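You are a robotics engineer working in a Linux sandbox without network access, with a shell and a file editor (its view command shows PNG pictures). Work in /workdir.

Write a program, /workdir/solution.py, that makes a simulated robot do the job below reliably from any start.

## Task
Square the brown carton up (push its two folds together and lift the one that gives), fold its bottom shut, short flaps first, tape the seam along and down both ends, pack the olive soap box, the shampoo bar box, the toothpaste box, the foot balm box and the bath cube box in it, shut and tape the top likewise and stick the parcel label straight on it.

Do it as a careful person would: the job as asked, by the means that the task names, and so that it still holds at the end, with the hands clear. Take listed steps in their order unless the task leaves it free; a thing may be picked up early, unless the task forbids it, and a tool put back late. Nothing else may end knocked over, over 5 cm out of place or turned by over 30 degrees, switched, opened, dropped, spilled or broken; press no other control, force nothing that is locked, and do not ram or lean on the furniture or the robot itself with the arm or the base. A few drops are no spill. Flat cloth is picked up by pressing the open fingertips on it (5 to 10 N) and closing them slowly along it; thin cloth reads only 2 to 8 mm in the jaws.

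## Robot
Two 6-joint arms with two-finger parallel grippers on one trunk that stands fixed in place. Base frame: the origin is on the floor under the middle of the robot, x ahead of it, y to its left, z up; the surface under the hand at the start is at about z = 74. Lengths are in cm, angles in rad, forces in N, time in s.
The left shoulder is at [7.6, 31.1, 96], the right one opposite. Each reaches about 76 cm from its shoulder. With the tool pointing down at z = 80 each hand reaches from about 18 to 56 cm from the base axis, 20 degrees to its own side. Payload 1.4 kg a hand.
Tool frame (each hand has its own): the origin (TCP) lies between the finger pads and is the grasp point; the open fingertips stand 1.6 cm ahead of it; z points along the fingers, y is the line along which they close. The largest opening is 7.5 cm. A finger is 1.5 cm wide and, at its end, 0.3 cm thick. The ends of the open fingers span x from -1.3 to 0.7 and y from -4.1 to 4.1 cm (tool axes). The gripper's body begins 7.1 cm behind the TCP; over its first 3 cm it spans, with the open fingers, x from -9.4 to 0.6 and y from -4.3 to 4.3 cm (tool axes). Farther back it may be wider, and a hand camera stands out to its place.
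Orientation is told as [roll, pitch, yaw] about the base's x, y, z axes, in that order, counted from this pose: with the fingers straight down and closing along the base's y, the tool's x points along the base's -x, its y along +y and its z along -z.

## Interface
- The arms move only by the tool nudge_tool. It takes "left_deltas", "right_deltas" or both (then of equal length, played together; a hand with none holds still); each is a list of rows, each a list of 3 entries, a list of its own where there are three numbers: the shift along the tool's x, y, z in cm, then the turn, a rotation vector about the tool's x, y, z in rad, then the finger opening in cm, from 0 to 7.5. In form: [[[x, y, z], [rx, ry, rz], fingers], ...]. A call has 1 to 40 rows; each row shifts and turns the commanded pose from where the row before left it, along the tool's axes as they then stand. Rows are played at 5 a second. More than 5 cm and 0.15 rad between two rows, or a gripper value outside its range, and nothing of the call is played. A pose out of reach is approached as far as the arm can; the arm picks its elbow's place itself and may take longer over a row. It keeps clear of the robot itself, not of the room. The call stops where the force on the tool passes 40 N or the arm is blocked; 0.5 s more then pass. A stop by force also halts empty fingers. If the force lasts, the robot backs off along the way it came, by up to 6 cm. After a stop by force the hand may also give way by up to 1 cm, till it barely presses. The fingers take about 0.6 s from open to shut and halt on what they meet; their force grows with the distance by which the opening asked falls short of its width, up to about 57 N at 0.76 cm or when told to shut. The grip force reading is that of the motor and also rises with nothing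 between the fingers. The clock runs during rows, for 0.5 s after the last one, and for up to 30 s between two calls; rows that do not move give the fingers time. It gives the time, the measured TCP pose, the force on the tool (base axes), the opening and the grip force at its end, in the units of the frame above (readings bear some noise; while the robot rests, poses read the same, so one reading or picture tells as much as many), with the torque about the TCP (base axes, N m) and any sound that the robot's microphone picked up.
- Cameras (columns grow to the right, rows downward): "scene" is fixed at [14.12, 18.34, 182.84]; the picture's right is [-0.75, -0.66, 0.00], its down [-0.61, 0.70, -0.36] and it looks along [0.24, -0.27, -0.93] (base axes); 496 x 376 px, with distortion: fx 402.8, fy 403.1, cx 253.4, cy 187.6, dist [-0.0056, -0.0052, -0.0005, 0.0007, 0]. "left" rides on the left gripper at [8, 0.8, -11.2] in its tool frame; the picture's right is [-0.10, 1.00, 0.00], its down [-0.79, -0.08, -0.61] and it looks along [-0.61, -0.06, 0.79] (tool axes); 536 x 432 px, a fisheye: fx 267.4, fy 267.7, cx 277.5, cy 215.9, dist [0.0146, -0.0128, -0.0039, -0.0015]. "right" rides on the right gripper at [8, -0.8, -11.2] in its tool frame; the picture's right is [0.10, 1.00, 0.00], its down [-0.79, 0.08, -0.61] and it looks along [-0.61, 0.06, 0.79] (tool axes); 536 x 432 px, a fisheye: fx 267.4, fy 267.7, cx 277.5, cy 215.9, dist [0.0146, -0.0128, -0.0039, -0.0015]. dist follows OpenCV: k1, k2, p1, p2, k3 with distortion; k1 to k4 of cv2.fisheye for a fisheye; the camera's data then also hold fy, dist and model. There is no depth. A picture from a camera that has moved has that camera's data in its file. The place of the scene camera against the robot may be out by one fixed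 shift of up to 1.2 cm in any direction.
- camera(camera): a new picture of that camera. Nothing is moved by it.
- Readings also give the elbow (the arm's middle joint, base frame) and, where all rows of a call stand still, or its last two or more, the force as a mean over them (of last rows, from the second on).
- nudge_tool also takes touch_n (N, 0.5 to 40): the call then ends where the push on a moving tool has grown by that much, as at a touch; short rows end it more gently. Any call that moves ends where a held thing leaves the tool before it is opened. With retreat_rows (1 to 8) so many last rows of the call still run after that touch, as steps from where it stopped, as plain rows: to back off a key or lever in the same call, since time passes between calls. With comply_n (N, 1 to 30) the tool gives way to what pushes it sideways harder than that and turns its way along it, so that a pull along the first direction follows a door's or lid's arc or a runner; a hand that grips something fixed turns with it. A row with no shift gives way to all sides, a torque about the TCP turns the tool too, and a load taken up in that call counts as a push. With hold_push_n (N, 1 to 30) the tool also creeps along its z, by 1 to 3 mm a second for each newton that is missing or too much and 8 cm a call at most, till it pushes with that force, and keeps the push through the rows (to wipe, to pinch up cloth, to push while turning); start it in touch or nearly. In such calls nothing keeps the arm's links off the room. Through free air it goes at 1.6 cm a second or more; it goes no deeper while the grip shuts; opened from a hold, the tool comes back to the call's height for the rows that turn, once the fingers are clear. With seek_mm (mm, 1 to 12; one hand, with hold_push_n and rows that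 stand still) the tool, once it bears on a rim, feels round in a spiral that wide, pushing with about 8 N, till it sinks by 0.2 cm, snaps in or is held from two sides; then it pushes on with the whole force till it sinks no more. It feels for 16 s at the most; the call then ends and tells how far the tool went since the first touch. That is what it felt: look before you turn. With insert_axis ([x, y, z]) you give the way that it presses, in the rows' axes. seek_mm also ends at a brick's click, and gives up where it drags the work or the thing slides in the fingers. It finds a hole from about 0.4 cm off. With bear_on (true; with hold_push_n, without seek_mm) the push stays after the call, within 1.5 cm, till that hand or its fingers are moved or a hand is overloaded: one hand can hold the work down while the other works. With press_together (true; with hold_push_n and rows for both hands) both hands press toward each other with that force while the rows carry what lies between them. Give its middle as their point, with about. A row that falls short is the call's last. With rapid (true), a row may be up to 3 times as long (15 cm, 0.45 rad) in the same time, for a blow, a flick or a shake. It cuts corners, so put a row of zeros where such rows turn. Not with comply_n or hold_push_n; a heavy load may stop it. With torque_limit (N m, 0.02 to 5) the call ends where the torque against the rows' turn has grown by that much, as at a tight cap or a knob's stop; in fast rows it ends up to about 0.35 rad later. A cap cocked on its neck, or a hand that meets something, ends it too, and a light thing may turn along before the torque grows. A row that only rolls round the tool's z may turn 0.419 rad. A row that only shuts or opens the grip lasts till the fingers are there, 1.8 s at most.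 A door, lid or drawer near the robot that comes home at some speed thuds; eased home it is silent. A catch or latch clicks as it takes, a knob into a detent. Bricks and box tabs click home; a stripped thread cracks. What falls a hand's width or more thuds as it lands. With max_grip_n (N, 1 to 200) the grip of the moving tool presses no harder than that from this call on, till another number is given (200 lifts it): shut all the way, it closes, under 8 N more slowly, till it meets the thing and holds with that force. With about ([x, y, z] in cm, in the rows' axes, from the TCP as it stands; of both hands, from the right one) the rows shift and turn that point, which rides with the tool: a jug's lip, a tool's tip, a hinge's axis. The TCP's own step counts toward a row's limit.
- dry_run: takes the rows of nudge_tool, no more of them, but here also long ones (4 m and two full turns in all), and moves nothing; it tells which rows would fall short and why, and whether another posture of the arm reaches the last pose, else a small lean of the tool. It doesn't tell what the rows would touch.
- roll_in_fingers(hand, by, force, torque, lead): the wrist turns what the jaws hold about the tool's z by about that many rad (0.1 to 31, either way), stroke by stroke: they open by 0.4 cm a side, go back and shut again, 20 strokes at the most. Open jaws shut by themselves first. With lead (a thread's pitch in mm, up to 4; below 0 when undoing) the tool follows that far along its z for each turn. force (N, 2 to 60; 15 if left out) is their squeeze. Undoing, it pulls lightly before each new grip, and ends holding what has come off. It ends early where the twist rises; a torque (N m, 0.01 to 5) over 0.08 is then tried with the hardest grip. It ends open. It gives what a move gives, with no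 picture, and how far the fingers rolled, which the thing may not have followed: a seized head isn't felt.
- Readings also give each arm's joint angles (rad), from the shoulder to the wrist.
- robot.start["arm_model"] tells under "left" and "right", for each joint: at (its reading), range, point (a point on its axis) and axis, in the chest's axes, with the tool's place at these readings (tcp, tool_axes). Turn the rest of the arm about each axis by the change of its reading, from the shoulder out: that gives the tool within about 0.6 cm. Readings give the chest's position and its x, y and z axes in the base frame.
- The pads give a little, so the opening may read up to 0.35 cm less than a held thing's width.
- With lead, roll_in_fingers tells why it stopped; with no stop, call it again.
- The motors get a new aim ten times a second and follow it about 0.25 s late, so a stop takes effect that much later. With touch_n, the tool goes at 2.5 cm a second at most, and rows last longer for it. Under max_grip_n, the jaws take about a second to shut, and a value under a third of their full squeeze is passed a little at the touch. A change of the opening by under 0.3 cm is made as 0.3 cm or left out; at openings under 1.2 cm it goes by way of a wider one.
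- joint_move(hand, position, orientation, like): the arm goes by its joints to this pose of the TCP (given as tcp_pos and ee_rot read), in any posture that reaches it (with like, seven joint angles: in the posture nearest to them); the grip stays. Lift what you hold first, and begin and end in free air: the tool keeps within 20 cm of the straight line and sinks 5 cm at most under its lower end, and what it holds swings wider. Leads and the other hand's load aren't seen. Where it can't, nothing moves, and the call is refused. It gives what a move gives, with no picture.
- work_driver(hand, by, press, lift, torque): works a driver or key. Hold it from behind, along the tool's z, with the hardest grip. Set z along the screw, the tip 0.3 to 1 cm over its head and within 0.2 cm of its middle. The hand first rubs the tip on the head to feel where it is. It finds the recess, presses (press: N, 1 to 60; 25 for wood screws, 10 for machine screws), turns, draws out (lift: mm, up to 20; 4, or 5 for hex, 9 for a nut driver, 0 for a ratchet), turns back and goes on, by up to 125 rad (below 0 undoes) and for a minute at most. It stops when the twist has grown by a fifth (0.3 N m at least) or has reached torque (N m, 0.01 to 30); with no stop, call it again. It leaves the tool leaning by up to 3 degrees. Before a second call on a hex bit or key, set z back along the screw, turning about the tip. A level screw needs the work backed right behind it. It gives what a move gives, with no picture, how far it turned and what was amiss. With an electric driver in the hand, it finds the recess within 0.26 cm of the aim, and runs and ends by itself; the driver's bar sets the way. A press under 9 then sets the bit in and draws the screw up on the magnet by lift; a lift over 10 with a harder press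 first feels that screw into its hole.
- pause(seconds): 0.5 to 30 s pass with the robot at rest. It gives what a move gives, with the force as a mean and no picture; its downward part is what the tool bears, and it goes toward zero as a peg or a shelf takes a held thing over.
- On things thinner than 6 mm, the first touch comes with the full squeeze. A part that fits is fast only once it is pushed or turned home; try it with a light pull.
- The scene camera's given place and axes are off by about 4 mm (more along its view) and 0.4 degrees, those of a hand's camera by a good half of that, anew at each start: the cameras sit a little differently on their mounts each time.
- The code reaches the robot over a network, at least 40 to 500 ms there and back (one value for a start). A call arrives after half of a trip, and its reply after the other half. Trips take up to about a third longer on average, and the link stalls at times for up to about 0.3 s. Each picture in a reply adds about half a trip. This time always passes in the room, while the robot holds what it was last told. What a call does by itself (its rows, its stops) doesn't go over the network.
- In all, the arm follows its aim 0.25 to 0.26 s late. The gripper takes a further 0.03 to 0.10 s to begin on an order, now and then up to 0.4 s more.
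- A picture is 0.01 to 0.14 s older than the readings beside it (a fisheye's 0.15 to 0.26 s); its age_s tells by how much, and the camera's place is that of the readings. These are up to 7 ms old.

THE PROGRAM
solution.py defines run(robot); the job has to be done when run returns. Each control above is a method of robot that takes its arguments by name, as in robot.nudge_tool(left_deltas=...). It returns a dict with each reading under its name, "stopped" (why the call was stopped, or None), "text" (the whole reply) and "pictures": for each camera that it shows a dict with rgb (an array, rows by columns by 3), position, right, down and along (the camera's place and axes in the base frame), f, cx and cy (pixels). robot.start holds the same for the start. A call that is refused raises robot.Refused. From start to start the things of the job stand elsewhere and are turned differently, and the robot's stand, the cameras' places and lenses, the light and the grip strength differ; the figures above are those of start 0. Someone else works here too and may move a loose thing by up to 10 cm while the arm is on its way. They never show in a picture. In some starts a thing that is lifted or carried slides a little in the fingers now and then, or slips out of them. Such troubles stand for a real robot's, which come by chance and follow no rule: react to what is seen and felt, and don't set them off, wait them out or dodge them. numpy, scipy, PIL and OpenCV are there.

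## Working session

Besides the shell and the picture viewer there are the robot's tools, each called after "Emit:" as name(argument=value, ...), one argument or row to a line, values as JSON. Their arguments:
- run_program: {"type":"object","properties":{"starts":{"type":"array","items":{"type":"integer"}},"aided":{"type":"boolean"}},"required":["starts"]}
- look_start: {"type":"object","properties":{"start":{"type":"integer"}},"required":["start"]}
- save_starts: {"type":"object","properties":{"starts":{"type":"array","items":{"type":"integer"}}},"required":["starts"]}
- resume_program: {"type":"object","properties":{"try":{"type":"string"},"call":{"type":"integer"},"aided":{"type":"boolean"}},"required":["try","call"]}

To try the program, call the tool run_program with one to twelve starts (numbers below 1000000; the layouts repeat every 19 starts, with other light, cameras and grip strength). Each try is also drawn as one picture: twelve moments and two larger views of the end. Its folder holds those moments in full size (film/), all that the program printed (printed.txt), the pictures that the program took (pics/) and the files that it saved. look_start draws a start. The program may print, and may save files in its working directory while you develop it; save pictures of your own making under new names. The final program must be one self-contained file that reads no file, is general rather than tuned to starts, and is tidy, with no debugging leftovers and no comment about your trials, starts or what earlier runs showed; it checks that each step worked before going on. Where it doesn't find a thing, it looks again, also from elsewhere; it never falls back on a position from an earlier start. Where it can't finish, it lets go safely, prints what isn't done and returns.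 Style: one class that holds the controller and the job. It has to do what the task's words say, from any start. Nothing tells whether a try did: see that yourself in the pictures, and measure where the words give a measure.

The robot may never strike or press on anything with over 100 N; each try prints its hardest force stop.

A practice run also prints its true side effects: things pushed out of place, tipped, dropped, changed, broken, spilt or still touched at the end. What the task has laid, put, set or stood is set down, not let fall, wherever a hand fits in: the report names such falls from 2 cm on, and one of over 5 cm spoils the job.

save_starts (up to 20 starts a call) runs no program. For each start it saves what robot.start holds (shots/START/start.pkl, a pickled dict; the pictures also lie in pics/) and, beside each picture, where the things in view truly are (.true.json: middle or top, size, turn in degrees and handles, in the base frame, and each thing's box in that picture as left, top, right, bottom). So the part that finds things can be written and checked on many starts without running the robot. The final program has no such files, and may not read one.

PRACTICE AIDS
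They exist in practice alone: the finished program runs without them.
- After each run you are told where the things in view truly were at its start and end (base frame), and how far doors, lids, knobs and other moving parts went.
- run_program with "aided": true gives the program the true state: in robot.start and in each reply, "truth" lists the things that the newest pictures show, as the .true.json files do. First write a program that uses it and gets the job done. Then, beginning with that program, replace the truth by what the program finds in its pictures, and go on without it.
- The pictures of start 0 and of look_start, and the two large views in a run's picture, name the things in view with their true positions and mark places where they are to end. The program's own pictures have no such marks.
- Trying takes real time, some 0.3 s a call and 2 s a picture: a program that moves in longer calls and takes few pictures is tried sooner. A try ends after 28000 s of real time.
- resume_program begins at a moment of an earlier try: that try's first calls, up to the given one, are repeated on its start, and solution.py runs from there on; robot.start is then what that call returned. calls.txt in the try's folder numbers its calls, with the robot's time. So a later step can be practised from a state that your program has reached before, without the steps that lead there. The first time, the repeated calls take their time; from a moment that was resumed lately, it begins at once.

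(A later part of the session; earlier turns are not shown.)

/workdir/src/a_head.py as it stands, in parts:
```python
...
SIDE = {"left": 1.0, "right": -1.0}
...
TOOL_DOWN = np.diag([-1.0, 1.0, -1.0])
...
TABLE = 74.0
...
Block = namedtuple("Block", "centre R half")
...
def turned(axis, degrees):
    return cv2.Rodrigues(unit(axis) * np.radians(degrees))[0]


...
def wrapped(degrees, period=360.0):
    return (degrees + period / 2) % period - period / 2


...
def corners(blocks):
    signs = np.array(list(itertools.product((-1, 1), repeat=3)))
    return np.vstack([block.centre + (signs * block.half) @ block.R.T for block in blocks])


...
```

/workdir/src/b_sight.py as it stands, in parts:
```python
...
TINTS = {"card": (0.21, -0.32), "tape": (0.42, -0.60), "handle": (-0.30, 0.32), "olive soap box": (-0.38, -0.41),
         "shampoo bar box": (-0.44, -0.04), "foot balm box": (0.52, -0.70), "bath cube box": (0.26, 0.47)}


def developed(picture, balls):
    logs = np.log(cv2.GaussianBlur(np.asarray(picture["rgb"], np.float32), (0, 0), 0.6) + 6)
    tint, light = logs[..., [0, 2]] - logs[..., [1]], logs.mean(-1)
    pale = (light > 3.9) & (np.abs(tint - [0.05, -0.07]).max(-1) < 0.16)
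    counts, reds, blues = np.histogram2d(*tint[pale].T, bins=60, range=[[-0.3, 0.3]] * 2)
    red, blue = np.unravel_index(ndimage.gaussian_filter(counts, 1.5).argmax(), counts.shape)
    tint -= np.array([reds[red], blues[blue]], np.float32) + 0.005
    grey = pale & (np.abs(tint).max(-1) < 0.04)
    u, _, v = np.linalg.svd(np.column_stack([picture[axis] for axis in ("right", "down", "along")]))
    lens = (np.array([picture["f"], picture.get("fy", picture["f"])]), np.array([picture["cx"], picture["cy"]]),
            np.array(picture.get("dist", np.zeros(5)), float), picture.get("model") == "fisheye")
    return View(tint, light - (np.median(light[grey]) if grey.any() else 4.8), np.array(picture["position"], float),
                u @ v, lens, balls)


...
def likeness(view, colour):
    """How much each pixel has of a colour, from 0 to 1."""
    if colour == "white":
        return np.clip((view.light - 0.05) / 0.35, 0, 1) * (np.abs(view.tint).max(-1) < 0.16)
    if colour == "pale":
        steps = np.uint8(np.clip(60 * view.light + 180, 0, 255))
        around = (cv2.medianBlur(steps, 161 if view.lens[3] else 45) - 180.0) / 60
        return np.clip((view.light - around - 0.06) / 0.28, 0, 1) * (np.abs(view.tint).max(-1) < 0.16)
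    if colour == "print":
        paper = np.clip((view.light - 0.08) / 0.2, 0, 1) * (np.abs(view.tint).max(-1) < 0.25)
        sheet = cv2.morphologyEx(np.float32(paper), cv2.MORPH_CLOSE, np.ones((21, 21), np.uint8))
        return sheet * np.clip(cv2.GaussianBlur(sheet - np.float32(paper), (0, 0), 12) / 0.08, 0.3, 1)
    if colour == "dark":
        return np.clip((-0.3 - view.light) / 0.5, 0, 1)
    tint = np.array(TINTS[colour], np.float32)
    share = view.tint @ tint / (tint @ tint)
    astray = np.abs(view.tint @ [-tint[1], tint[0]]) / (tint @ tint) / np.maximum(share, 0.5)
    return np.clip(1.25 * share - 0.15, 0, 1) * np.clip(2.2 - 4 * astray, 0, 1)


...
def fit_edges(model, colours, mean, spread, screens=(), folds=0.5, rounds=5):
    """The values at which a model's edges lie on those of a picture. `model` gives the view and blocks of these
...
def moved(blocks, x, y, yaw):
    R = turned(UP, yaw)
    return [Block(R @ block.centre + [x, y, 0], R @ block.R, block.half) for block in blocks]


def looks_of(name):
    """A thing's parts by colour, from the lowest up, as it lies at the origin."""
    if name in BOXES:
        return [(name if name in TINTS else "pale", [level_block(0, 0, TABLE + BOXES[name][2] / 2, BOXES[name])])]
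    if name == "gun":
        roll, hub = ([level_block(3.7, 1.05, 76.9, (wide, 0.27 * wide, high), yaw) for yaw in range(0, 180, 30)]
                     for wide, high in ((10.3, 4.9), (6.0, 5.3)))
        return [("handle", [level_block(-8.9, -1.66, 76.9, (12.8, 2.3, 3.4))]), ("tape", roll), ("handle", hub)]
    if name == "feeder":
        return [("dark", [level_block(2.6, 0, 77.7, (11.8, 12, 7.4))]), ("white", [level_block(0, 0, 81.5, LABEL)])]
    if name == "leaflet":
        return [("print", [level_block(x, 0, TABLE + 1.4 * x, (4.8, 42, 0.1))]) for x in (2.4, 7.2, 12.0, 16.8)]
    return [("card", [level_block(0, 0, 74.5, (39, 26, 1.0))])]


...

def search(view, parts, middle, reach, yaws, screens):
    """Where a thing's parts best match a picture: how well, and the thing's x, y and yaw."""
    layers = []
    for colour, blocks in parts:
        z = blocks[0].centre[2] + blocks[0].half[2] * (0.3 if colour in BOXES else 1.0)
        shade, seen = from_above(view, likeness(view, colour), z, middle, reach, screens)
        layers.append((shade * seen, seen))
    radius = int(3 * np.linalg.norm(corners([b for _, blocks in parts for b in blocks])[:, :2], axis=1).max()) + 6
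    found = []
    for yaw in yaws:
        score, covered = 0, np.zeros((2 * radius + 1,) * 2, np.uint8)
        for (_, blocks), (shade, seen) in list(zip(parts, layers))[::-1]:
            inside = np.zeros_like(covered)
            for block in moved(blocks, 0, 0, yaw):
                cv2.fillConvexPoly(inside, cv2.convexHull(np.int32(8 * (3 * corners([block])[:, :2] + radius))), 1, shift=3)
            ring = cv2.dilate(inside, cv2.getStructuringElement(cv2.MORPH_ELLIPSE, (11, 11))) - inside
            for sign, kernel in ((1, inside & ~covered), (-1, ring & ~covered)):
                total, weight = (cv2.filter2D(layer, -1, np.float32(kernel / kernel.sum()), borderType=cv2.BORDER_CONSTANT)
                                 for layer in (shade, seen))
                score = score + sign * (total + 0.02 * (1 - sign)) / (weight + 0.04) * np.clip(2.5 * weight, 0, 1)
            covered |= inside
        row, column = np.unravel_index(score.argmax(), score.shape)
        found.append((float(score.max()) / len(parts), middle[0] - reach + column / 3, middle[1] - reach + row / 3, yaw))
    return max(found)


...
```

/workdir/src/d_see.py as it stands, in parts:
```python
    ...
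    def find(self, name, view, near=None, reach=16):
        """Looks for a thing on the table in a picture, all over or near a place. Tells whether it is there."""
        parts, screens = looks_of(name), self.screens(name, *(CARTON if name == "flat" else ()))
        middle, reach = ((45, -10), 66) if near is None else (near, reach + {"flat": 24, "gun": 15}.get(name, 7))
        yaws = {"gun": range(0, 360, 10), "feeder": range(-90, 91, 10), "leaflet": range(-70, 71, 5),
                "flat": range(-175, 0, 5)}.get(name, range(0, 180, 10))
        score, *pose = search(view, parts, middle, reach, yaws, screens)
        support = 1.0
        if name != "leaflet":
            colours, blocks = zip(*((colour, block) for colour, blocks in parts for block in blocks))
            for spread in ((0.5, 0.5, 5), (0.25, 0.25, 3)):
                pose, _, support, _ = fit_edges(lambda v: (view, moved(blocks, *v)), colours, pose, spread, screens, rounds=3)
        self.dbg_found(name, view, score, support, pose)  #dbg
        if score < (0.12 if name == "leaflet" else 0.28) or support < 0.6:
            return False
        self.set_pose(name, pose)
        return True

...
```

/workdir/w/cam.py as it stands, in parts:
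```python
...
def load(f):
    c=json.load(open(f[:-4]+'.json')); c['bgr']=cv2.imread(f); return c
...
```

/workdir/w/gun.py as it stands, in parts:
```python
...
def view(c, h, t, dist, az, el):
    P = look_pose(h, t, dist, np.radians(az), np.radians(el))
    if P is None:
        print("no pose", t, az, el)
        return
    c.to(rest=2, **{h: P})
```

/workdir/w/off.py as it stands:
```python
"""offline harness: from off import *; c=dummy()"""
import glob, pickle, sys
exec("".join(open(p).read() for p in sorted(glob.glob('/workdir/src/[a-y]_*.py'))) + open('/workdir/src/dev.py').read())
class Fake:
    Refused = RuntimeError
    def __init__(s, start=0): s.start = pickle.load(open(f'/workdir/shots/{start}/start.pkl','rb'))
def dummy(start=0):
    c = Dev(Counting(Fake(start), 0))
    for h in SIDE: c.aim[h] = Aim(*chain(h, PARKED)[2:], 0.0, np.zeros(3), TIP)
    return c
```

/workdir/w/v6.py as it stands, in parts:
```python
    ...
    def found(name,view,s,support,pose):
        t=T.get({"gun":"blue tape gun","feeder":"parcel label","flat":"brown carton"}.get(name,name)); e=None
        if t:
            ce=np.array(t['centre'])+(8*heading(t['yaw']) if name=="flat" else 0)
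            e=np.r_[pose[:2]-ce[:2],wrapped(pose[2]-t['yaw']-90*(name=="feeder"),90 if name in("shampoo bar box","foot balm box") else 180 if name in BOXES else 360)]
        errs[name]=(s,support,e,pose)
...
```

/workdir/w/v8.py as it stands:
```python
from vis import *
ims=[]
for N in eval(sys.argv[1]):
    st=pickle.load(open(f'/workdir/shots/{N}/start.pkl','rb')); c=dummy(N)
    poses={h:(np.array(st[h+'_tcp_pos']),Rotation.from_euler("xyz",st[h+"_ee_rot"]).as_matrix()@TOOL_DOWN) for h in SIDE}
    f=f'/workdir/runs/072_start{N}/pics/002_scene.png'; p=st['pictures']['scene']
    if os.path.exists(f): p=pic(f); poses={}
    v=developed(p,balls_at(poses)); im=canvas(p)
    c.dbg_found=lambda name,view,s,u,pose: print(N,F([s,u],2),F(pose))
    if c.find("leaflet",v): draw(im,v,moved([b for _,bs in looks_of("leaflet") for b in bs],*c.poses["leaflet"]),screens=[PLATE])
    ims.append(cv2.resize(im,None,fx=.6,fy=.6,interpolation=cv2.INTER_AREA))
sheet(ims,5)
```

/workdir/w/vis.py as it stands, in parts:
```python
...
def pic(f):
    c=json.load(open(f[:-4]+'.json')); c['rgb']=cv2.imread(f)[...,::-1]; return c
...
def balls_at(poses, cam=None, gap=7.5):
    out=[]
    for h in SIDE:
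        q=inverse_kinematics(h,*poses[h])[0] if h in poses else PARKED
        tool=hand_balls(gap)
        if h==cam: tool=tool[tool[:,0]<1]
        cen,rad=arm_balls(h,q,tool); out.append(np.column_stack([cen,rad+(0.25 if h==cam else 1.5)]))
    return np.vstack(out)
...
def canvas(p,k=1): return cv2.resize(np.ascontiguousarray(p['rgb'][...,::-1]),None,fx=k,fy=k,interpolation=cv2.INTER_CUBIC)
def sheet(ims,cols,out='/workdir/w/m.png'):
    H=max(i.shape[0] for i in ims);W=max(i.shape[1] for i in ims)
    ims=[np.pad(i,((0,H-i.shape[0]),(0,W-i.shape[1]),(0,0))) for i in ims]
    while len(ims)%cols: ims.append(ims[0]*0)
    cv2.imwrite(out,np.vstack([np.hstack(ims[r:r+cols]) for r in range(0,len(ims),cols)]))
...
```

```bash
cd /workdir && python3 - <<'E'
p='src/b_sight.py'; s=open(p).read()
old=s[s.index('        score, covered = 0, np.zeros'):s.index('                total, weight = (cv2.filter2D')]
new='''        score, masks = 0, np.zeros((len(parts), 2 * radius + 1, 2 * radius + 1), np.uint8)
        for mask, (_, blocks) in zip(masks, parts):
            for block in moved(blocks, 0, 0, yaw):
                cv2.fillConvexPoly(mask, cv2.convexHull(np.int32(8 * (3 * corners([block])[:, :2] + radius))), 1, shift=3)
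        for k, (shade, seen) in enumerate(layers):
            ring = cv2.dilate(masks[k], cv2.getStructuringElement(cv2.MORPH_ELLIPSE, (11, 11)))
            alike = masks[[j > k or colour == parts[k][0] for j, (colour, _) in enumerate(parts)]]
            for sign, kernel in ((1, masks[k] & ~masks[k + 1:].any(0)), (-1, ring & ~alike.any(0))):
'''
s=s.replace(old,new).replace("            covered |= inside\n","")
s=s.replace("(x, 0, TABLE + 1.4 * x, (4.8, 42, 0.1))]) for x in (2.4, 7.2, 12.0, 16.8)]","(x, 0, TABLE + 1.4 * x, (4.4, 42, 0.1))]) for x in (2.2, 6.6, 11.0, 15.4)]")
open(p,'w').write(s)
E
cd w; python3 v8.py "range(19)"
```

```text
0 (0.53 1.00) (91.3 -12.3 -50.0)
1 (0.63 1.00) (61.3 -3.7 -10.0)
2 (0.50 1.00) (95.0 1.3 -50.0)
3 (0.49 1.00) (65.0 0.7 0.0)
4 (0.55 1.00) (73.3 -0.3 5.0)
5 (0.46 1.00) (73.7 -4.3 5.0)
6 (0.56 1.00) (73.3 0.0 0.0)
7 (0.50 1.00) (64.3 2.7 0.0)
8 (0.44 1.00) (62.3 -3.0 -5.0)
9 (0.58 1.00) (65.7 -0.3 5.0)
10 (0.55 1.00) (79.0 -7.3 0.0)
11 (0.53 1.00) (66.7 11.3 -5.0)
12 (0.58 1.00) (62.0 2.7 -15.0)
13 (0.52 1.00) (72.0 1.7 -5.0)
14 (0.51 1.00) (61.7 -5.0 0.0)
15 (0.54 1.00) (65.7 -45.7 45.0)
16 (0.55 1.00) (77.7 9.3 5.0)
17 (0.53 1.00) (75.0 -3.0 0.0)
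18 (0.58 1.00) (59.7 -12.3 0.0)
```

```bash
cd /workdir && python3 - <<'E'
p='src/b_sight.py'; s=open(p).read()
s=s.replace("(0, 0), 12) / 0.08, 0.3, 1)","(0, 0), 12) / 0.08 - 0.6, 0, 1)")
open(p,'w').write(s)
p='src/d_see.py'; s=open(p).read()
old=s[s.index('        support = 1.0\n'):s.index('        self.dbg_found')]
new='''        parts = [("print", [SHEET])] if name == "leaflet" else parts
        colours, blocks = zip(*((colour, block) for colour, blocks in parts for block in blocks))
        for spread in np.array([(0.5, 0.5, 5), (0.25, 0.25, 3)]) * ((4, 4, 2) if name == "leaflet" else 1):
            pose, _, support, _ = fit_edges(lambda v: (view, moved(blocks, *v)), colours, pose, spread, screens, rounds=3)
'''
s=s.replace(old,new).replace('if score < (0.12 if name == "leaflet" else 0.28) or support < 0.6:','if score < 0.28 or support < 0.6:')
open(p,'w').write(s)
p='src/b_sight.py'; s=open(p).read()
s=s.replace('''def developed(''','''SHEET = Block(np.array([8.6, 0.0, 86.1]), turned([0, 1, 0], 35.6), np.array([0.1, 21.0, 14.85]))  # the leaflet


def developed(''',1).replace('''(0.26, 0.47)}


SHEET''','''(0.26, 0.47)}
SHEET''')
open(p,'w').write(s)
E
cd w; sed -i 's/moved(\[b for _,bs in looks_of("leaflet") for b in bs\],/moved([SHEET],/' v8.py; python3 v8.py "range(19)"
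```

```text
0 (0.50 0.17) (92.3 -7.8 -48.7)
1 (0.61 0.57) (65.5 -5.7 -1.7)
2 (0.49 0.45) (76.1 6.5 -0.2)
3 (0.50 0.18) (77.4 8.9 -62.2)
4 (0.56 0.58) (75.1 0.5 3.9)
5 (0.44 0.52) (76.0 -3.5 1.5)
6 (0.54 0.38) (74.0 0.8 -4.6)
7 (0.50 0.34) (66.0 2.4 -0.5)
8 (0.48 0.21) (77.6 17.6 -88.8)
9 (0.59 0.56) (69.8 1.2 0.3)
10 (0.55 0.17) (101.7 -8.2 -55.2)
11 (0.53 0.38) (67.2 9.3 5.9)
12 (0.57 0.48) (66.3 -0.9 -0.8)
13 (0.50 0.39) (74.0 1.1 -3.7)
14 (0.54 0.47) (65.9 -4.4 -6.7)
15 (0.54 0.28) (68.2 -47.1 45.9)
16 (0.53 0.44) (79.8 9.7 4.1)
17 (0.51 0.39) (76.6 -3.4 -0.1)
18 (0.56 0.49) (61.0 -11.8 -0.2)
```

```bash
cd /workdir/w && cat > v9.py <<'E'
from vis import *
ims=[]
for N in eval(sys.argv[1]):
    st=pickle.load(open(f'/workdir/shots/{N}/start.pkl','rb'))
    poses={h:(np.array(st[h+'_tcp_pos']),Rotation.from_euler("xyz",st[h+"_ee_rot"]).as_matrix()@TOOL_DOWN) for h in SIDE}
    f=f'/workdir/runs/072_start{N}/pics/002_scene.png'; p=st['pictures']['scene']
    if os.path.exists(f): p=pic(f); poses={}
    v=developed(p,balls_at(poses)); im=canvas(p)
    g=np.uint8(np.clip(likeness(v,"print")*255,0,255))
    ims+= [cv2.resize(x,None,fx=.6,fy=.6,interpolation=cv2.INTER_AREA) for x in (im,cv2.cvtColor(g,cv2.COLOR_GRAY2BGR))]
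sheet(ims,4)
E
python3 v9.py "(0,3,8,10,15,17)"
```

```text
(no output)
```

View /workdir/w/m.png

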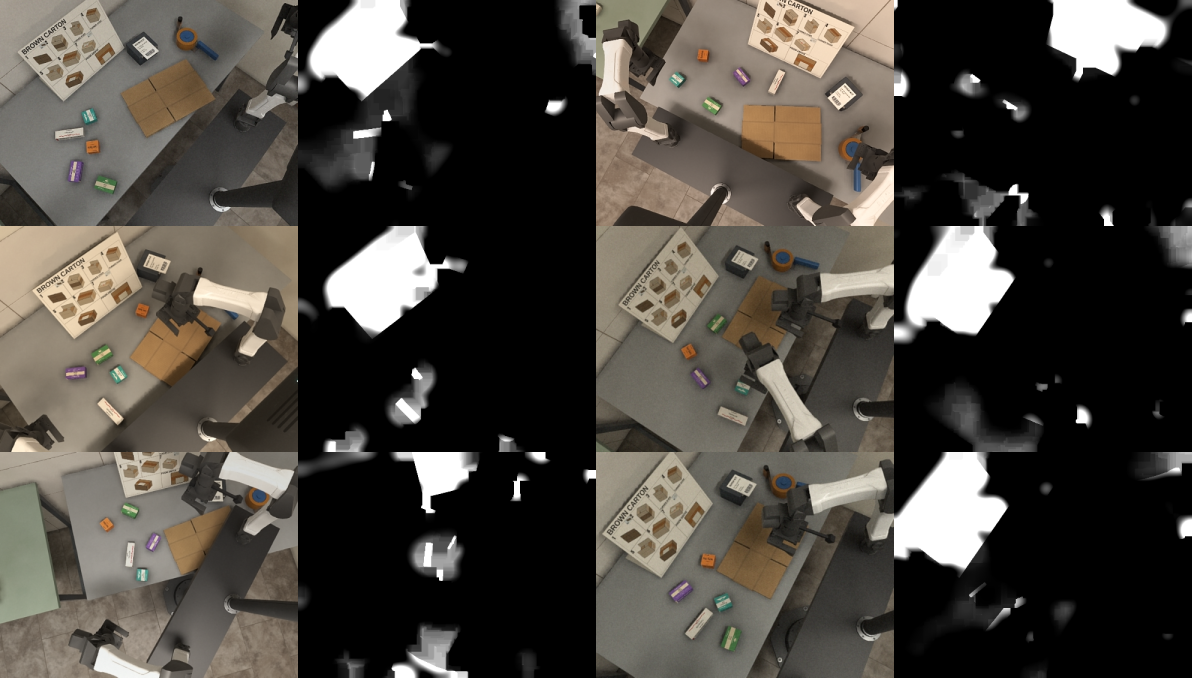

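```bash
cd /workdir && python3 - <<'E'
p='src/b_sight.py'; s=open(p).read()
s=s.replace('''def search(view, parts, middle, reach, yaws, screens):
    """Where a thing's parts best match a picture: how well, and the thing's x, y and yaw."""
''','''def search(view, parts, middle, reach, yaws, screens, askew=180):
    """Where a thing's parts best match a picture: how well, and the thing's x, y and yaw. It faces the robot to
    within `askew` degrees."""
    across = np.arange(-reach, reach, 1 / 3)
    bearings = np.degrees(np.arctan2(middle[1] + across[:, None], middle[0] + across))
''')
s=s.replace('''        row, column = np.unravel_index(score.argmax(), score.shape)
        found.append((float(score.max()) / len(parts), middle[0] - reach + column / 3, middle[1] - reach + row / 3, yaw))''','''        score *= np.abs(wrapped(bearings - yaw)) <= askew
        row, column = np.unravel_index(score.argmax(), score.shape)
        found.append((float(score.max()) / len(parts), middle[0] + across[column], middle[1] + across[row], yaw))''')
s=s.replace('''    if colour == "print":
        paper = np.clip((view.light - 0.08) / 0.2, 0, 1) * (np.abs(view.tint).max(-1) < 0.25)
        sheet = cv2.morphologyEx(np.float32(paper), cv2.MORPH_CLOSE, np.ones((21, 21), np.uint8))
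        return sheet * np.clip(cv2.GaussianBlur(sheet - np.float32(paper), (0, 0), 12) / 0.08 - 0.6, 0, 1)
''','''    if colour == "print":
        paper = np.float32(likeness(view, "white"))
        sheet = cv2.morphologyEx(paper, cv2.MORPH_CLOSE, cv2.getStructuringElement(cv2.MORPH_ELLIPSE, (21, 21)))
        return sheet * np.clip(cv2.GaussianBlur(sheet - paper, (0, 0), 12) / 0.08 - 0.6, 0, 1)
''').replace('''        return np.clip((view.light - 0.05) / 0.35, 0, 1) * (np.abs(view.tint).max(-1) < 0.16)''','''        return np.clip((view.light - 0.05) / 0.3, 0, 1) * (np.abs(view.tint).max(-1) < 0.22)''')
open(p,'w').write(s)
p='src/d_see.py'; s=open(p).read()
s=s.replace("score, *pose = search(view, parts, middle, reach, yaws, screens)","score, *pose = search(view, parts, middle, reach, yaws, screens, 22 if name == \"leaflet\" else 180)")
s=s.replace('[("print", [SHEET])]','[("white", [SHEET])]').replace("or support < 0.6:",'or support < (0.2 if name == "leaflet" else 0.6):')
open(p,'w').write(s)
E
cd w; python3 v8.py "range(19)"
```

```text
0 (0.51 0.85) (78.0 -10.0 -1.6)
1 (0.55 0.74) (64.7 -5.7 -6.2)
2 (0.50 0.86) (75.9 6.4 -0.4)
3 (0.50 0.84) (67.7 0.6 -1.4)
4 (0.57 0.75) (75.2 -0.9 2.5)
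5 (0.47 0.89) (75.6 -3.7 1.4)
6 (0.52 0.89) (73.8 0.2 -1.4)
7 (0.48 0.88) (65.3 2.4 -1.6)
8 (0.49 0.71) (64.6 -3.5 -0.8)
9 (0.54 0.79) (69.7 0.9 0.7)
10 (0.50 0.94) (80.2 -7.7 0.1)
11 (0.53 0.88) (66.7 9.2 4.7)
12 (0.51 0.66) (64.9 -0.4 -5.9)
13 (0.51 0.94) (73.6 1.1 -4.0)
14 (0.52 0.89) (62.9 -5.4 1.7)
15 (0.49 0.91) (54.5 -38.9 -44.8)
16 (0.51 0.91) (79.7 10.1 1.5)
17 (0.51 0.92) (76.3 -3.4 -0.4)
18 (0.55 0.74) (61.0 -13.1 -1.1)
```

```bash
cd /workdir && ls runs/072_start0 runs/072_start0/pics | head -30; head -20 runs/072_start0/calls.txt | cut -c1-160; df -h . | tail -1; du -sh runs; cat w/e33.py w/e34.py; cat w/s12.py | head -30
```

```text
runs/072_start0:
calls.txt
film
film.png
log.pkl
pics
printed.txt
solution.py

runs/072_start0/pics:
000_left.json
000_left.png
000_right.json
000_right.png
000_scene.json
000_scene.png
002_scene.json
002_scene.png
005_left.json
005_left.png
007_left.json
007_left.png
010_left.json
010_left.png
012_left.json
012_left.png
015_left.json
015_left.png
017_left.json
017_left.png
1 2.9 s nudge_tool
2 3.0 s camera
3 9.5 s nudge_tool
4 9.7 s camera
5 12.4 s nudge_tool
6 12.6 s camera
7 14.6 s nudge_tool
8 14.8 s camera
9 17.4 s nudge_tool
10 17.6 s camera
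11 21.3 s nudge_tool
12 21.5 s camera
13 26.1 s nudge_tool
14 26.3 s camera
15 30.0 s nudge_tool
16 30.2 s camera
17 33.7 s nudge_tool
18 33.9 s camera
19 36.4 s nudge_tool
20 36.6 s camera
/dev/vda        252G  2.0G   80G   3% /
456M	runs

FOLD, TAPE = (np.array([41.0, -4.0]), -90), (np.array([40.5, -7.0]), -31)
def run(robot):
    c, stage = make(robot, Dev)
    steps = ["lying", "stood", "square", "shorts", "swung", "longs", "gun", "taped", "back"]
    todo = steps[steps.index(stage) + 1 if stage else 0:]
    c.blocks.setdefault("gun", [Block(np.array([47.6, -48.2, 76.9]), np.eye(3), GUN_HALF)]) if stage not in ("gun", "taped") else 0
    for step in todo:
        if step == "lying":
            c.true_start()
            c.square_up(); c.see_carton()
        if step == "stood":
            c.stand_up(FOLD[0], FOLD[1] + 12); c.see_carton()
        if step == "square":
            c.shear_square(*FOLD); c.see_carton()
        if step == "shorts":
            c.push_flaps(True, 158, 4.5, 12); c.see_carton()
        if step == "swung":
            c.swing_round(*TAPE); c.see_carton()
        if step == "longs":
            c.push_flaps(False, 88, 9.0, 3); c.see_carton()
        if step == "gun":
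            c.park(); T = c.truth("", "scene"); true_blocks(c, T); c.take_gun(); c.see_carton()
        if step == "taped":
            c.tape(); c.park("left")
        if step == "back":
            c.return_gun(); c.park(); c.see_carton()
        c.mark(step)

PACK = (np.array([41.0, -4.0]), -45)
def run(robot):
    c, stage = make(robot, Dev)
    steps = ["back", "tipped", "upright"]
    todo = steps[steps.index(stage) + 1 if stage else 0:]
    for step in todo:
        if step == "tipped":
            c.tip_over(4.0); c.see_carton()
        if step == "upright":
            c.park("right"); c.stand_up(*PACK); c.park(); c.see_carton()
        c.mark(step)
import json,glob,numpy as np,cv2
def truth(N):
    T={}
    for f in glob.glob(f'/workdir/shots/{N}/pics/*.true.json'):
        d=json.load(open(f)); d=d if isinstance(d,list) else d.get('things',d.get('truth'))
        for t in d: T[t['name'].replace('brown carton ','')]=t
    return T
if __name__=="__main__":
  tiles=[]
  for N in range(19):
    T=truth(N); im=np.full((400,560,3),255,np.uint8)
    P=lambda p:(int(280-4*p[1]),int(380-4*p[0]))
    def rect(c,yaw,sx,sy,col,th=1):
        u=np.array([np.cos(np.radians(yaw)),np.sin(np.radians(yaw))]); v=np.array([-u[1],u[0]])
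        pts=np.array([P(np.array(c[:2])+a*sx/2*u+b*sy/2*v) for a,b in((1,1),(1,-1),(-1,-1),(-1,1))])
        cv2.polylines(im,[pts],True,col,th) if th>0 else cv2.fillPoly(im,[pts],col)
    for s in(1,-1):
        cv2.circle(im,P((6,30*s)),4*50,(220,220,220)); cv2.circle(im,P((6,30*s)),4*64,(235,200,200)); cv2.circle(im,P((6,30*s)),4,(0,0,0),-1)
    cv2.circle(im,P((42,-4)),4*18,(0,0,255))
    cols={'olive':(0,160,0),'shampoo':(160,160,0),'toothpaste':(120,120,120),'foot':(0,140,255),'bath':(160,0,160)}
    for k,t in T.items():
        if 'box' in k: rect(t['centre'],t['yaw'],*t['size'][:2],cols[k.split()[0]],-1)
        elif k=='brown carton':
            u=np.array([np.cos(np.radians(t['yaw'])),np.sin(np.radians(t['yaw']))]); rect(np.array(t['centre'][:2])+8*u,t['yaw'],39,26,(40,90,150),2)
        elif 'centre' in t and 'flap' not in k and 'wall' not in k: rect(t['centre'],t['yaw'],*t['size'][:2],(200,80,0)); cv2.putText(im,k[:14],P(t['centre']),0,0.4,(0,0,0))
    cv2.putText(im,str(N),(5,25),0,0.9,(0,0,0),2); cv2.rectangle(im,(0,0),(559,399),(0,0,0))
    tiles.append(cv2.resize(im,None,fx=.72,fy=.72,interpolation=cv2.INTER_AREA))
  tiles.append(tiles[0]*0+255)
  cv2.imwrite('/workdir/w/m.png',np.vstack([np.hstack(tiles[i:i+4]) for i in range(0,20,4)]))
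```

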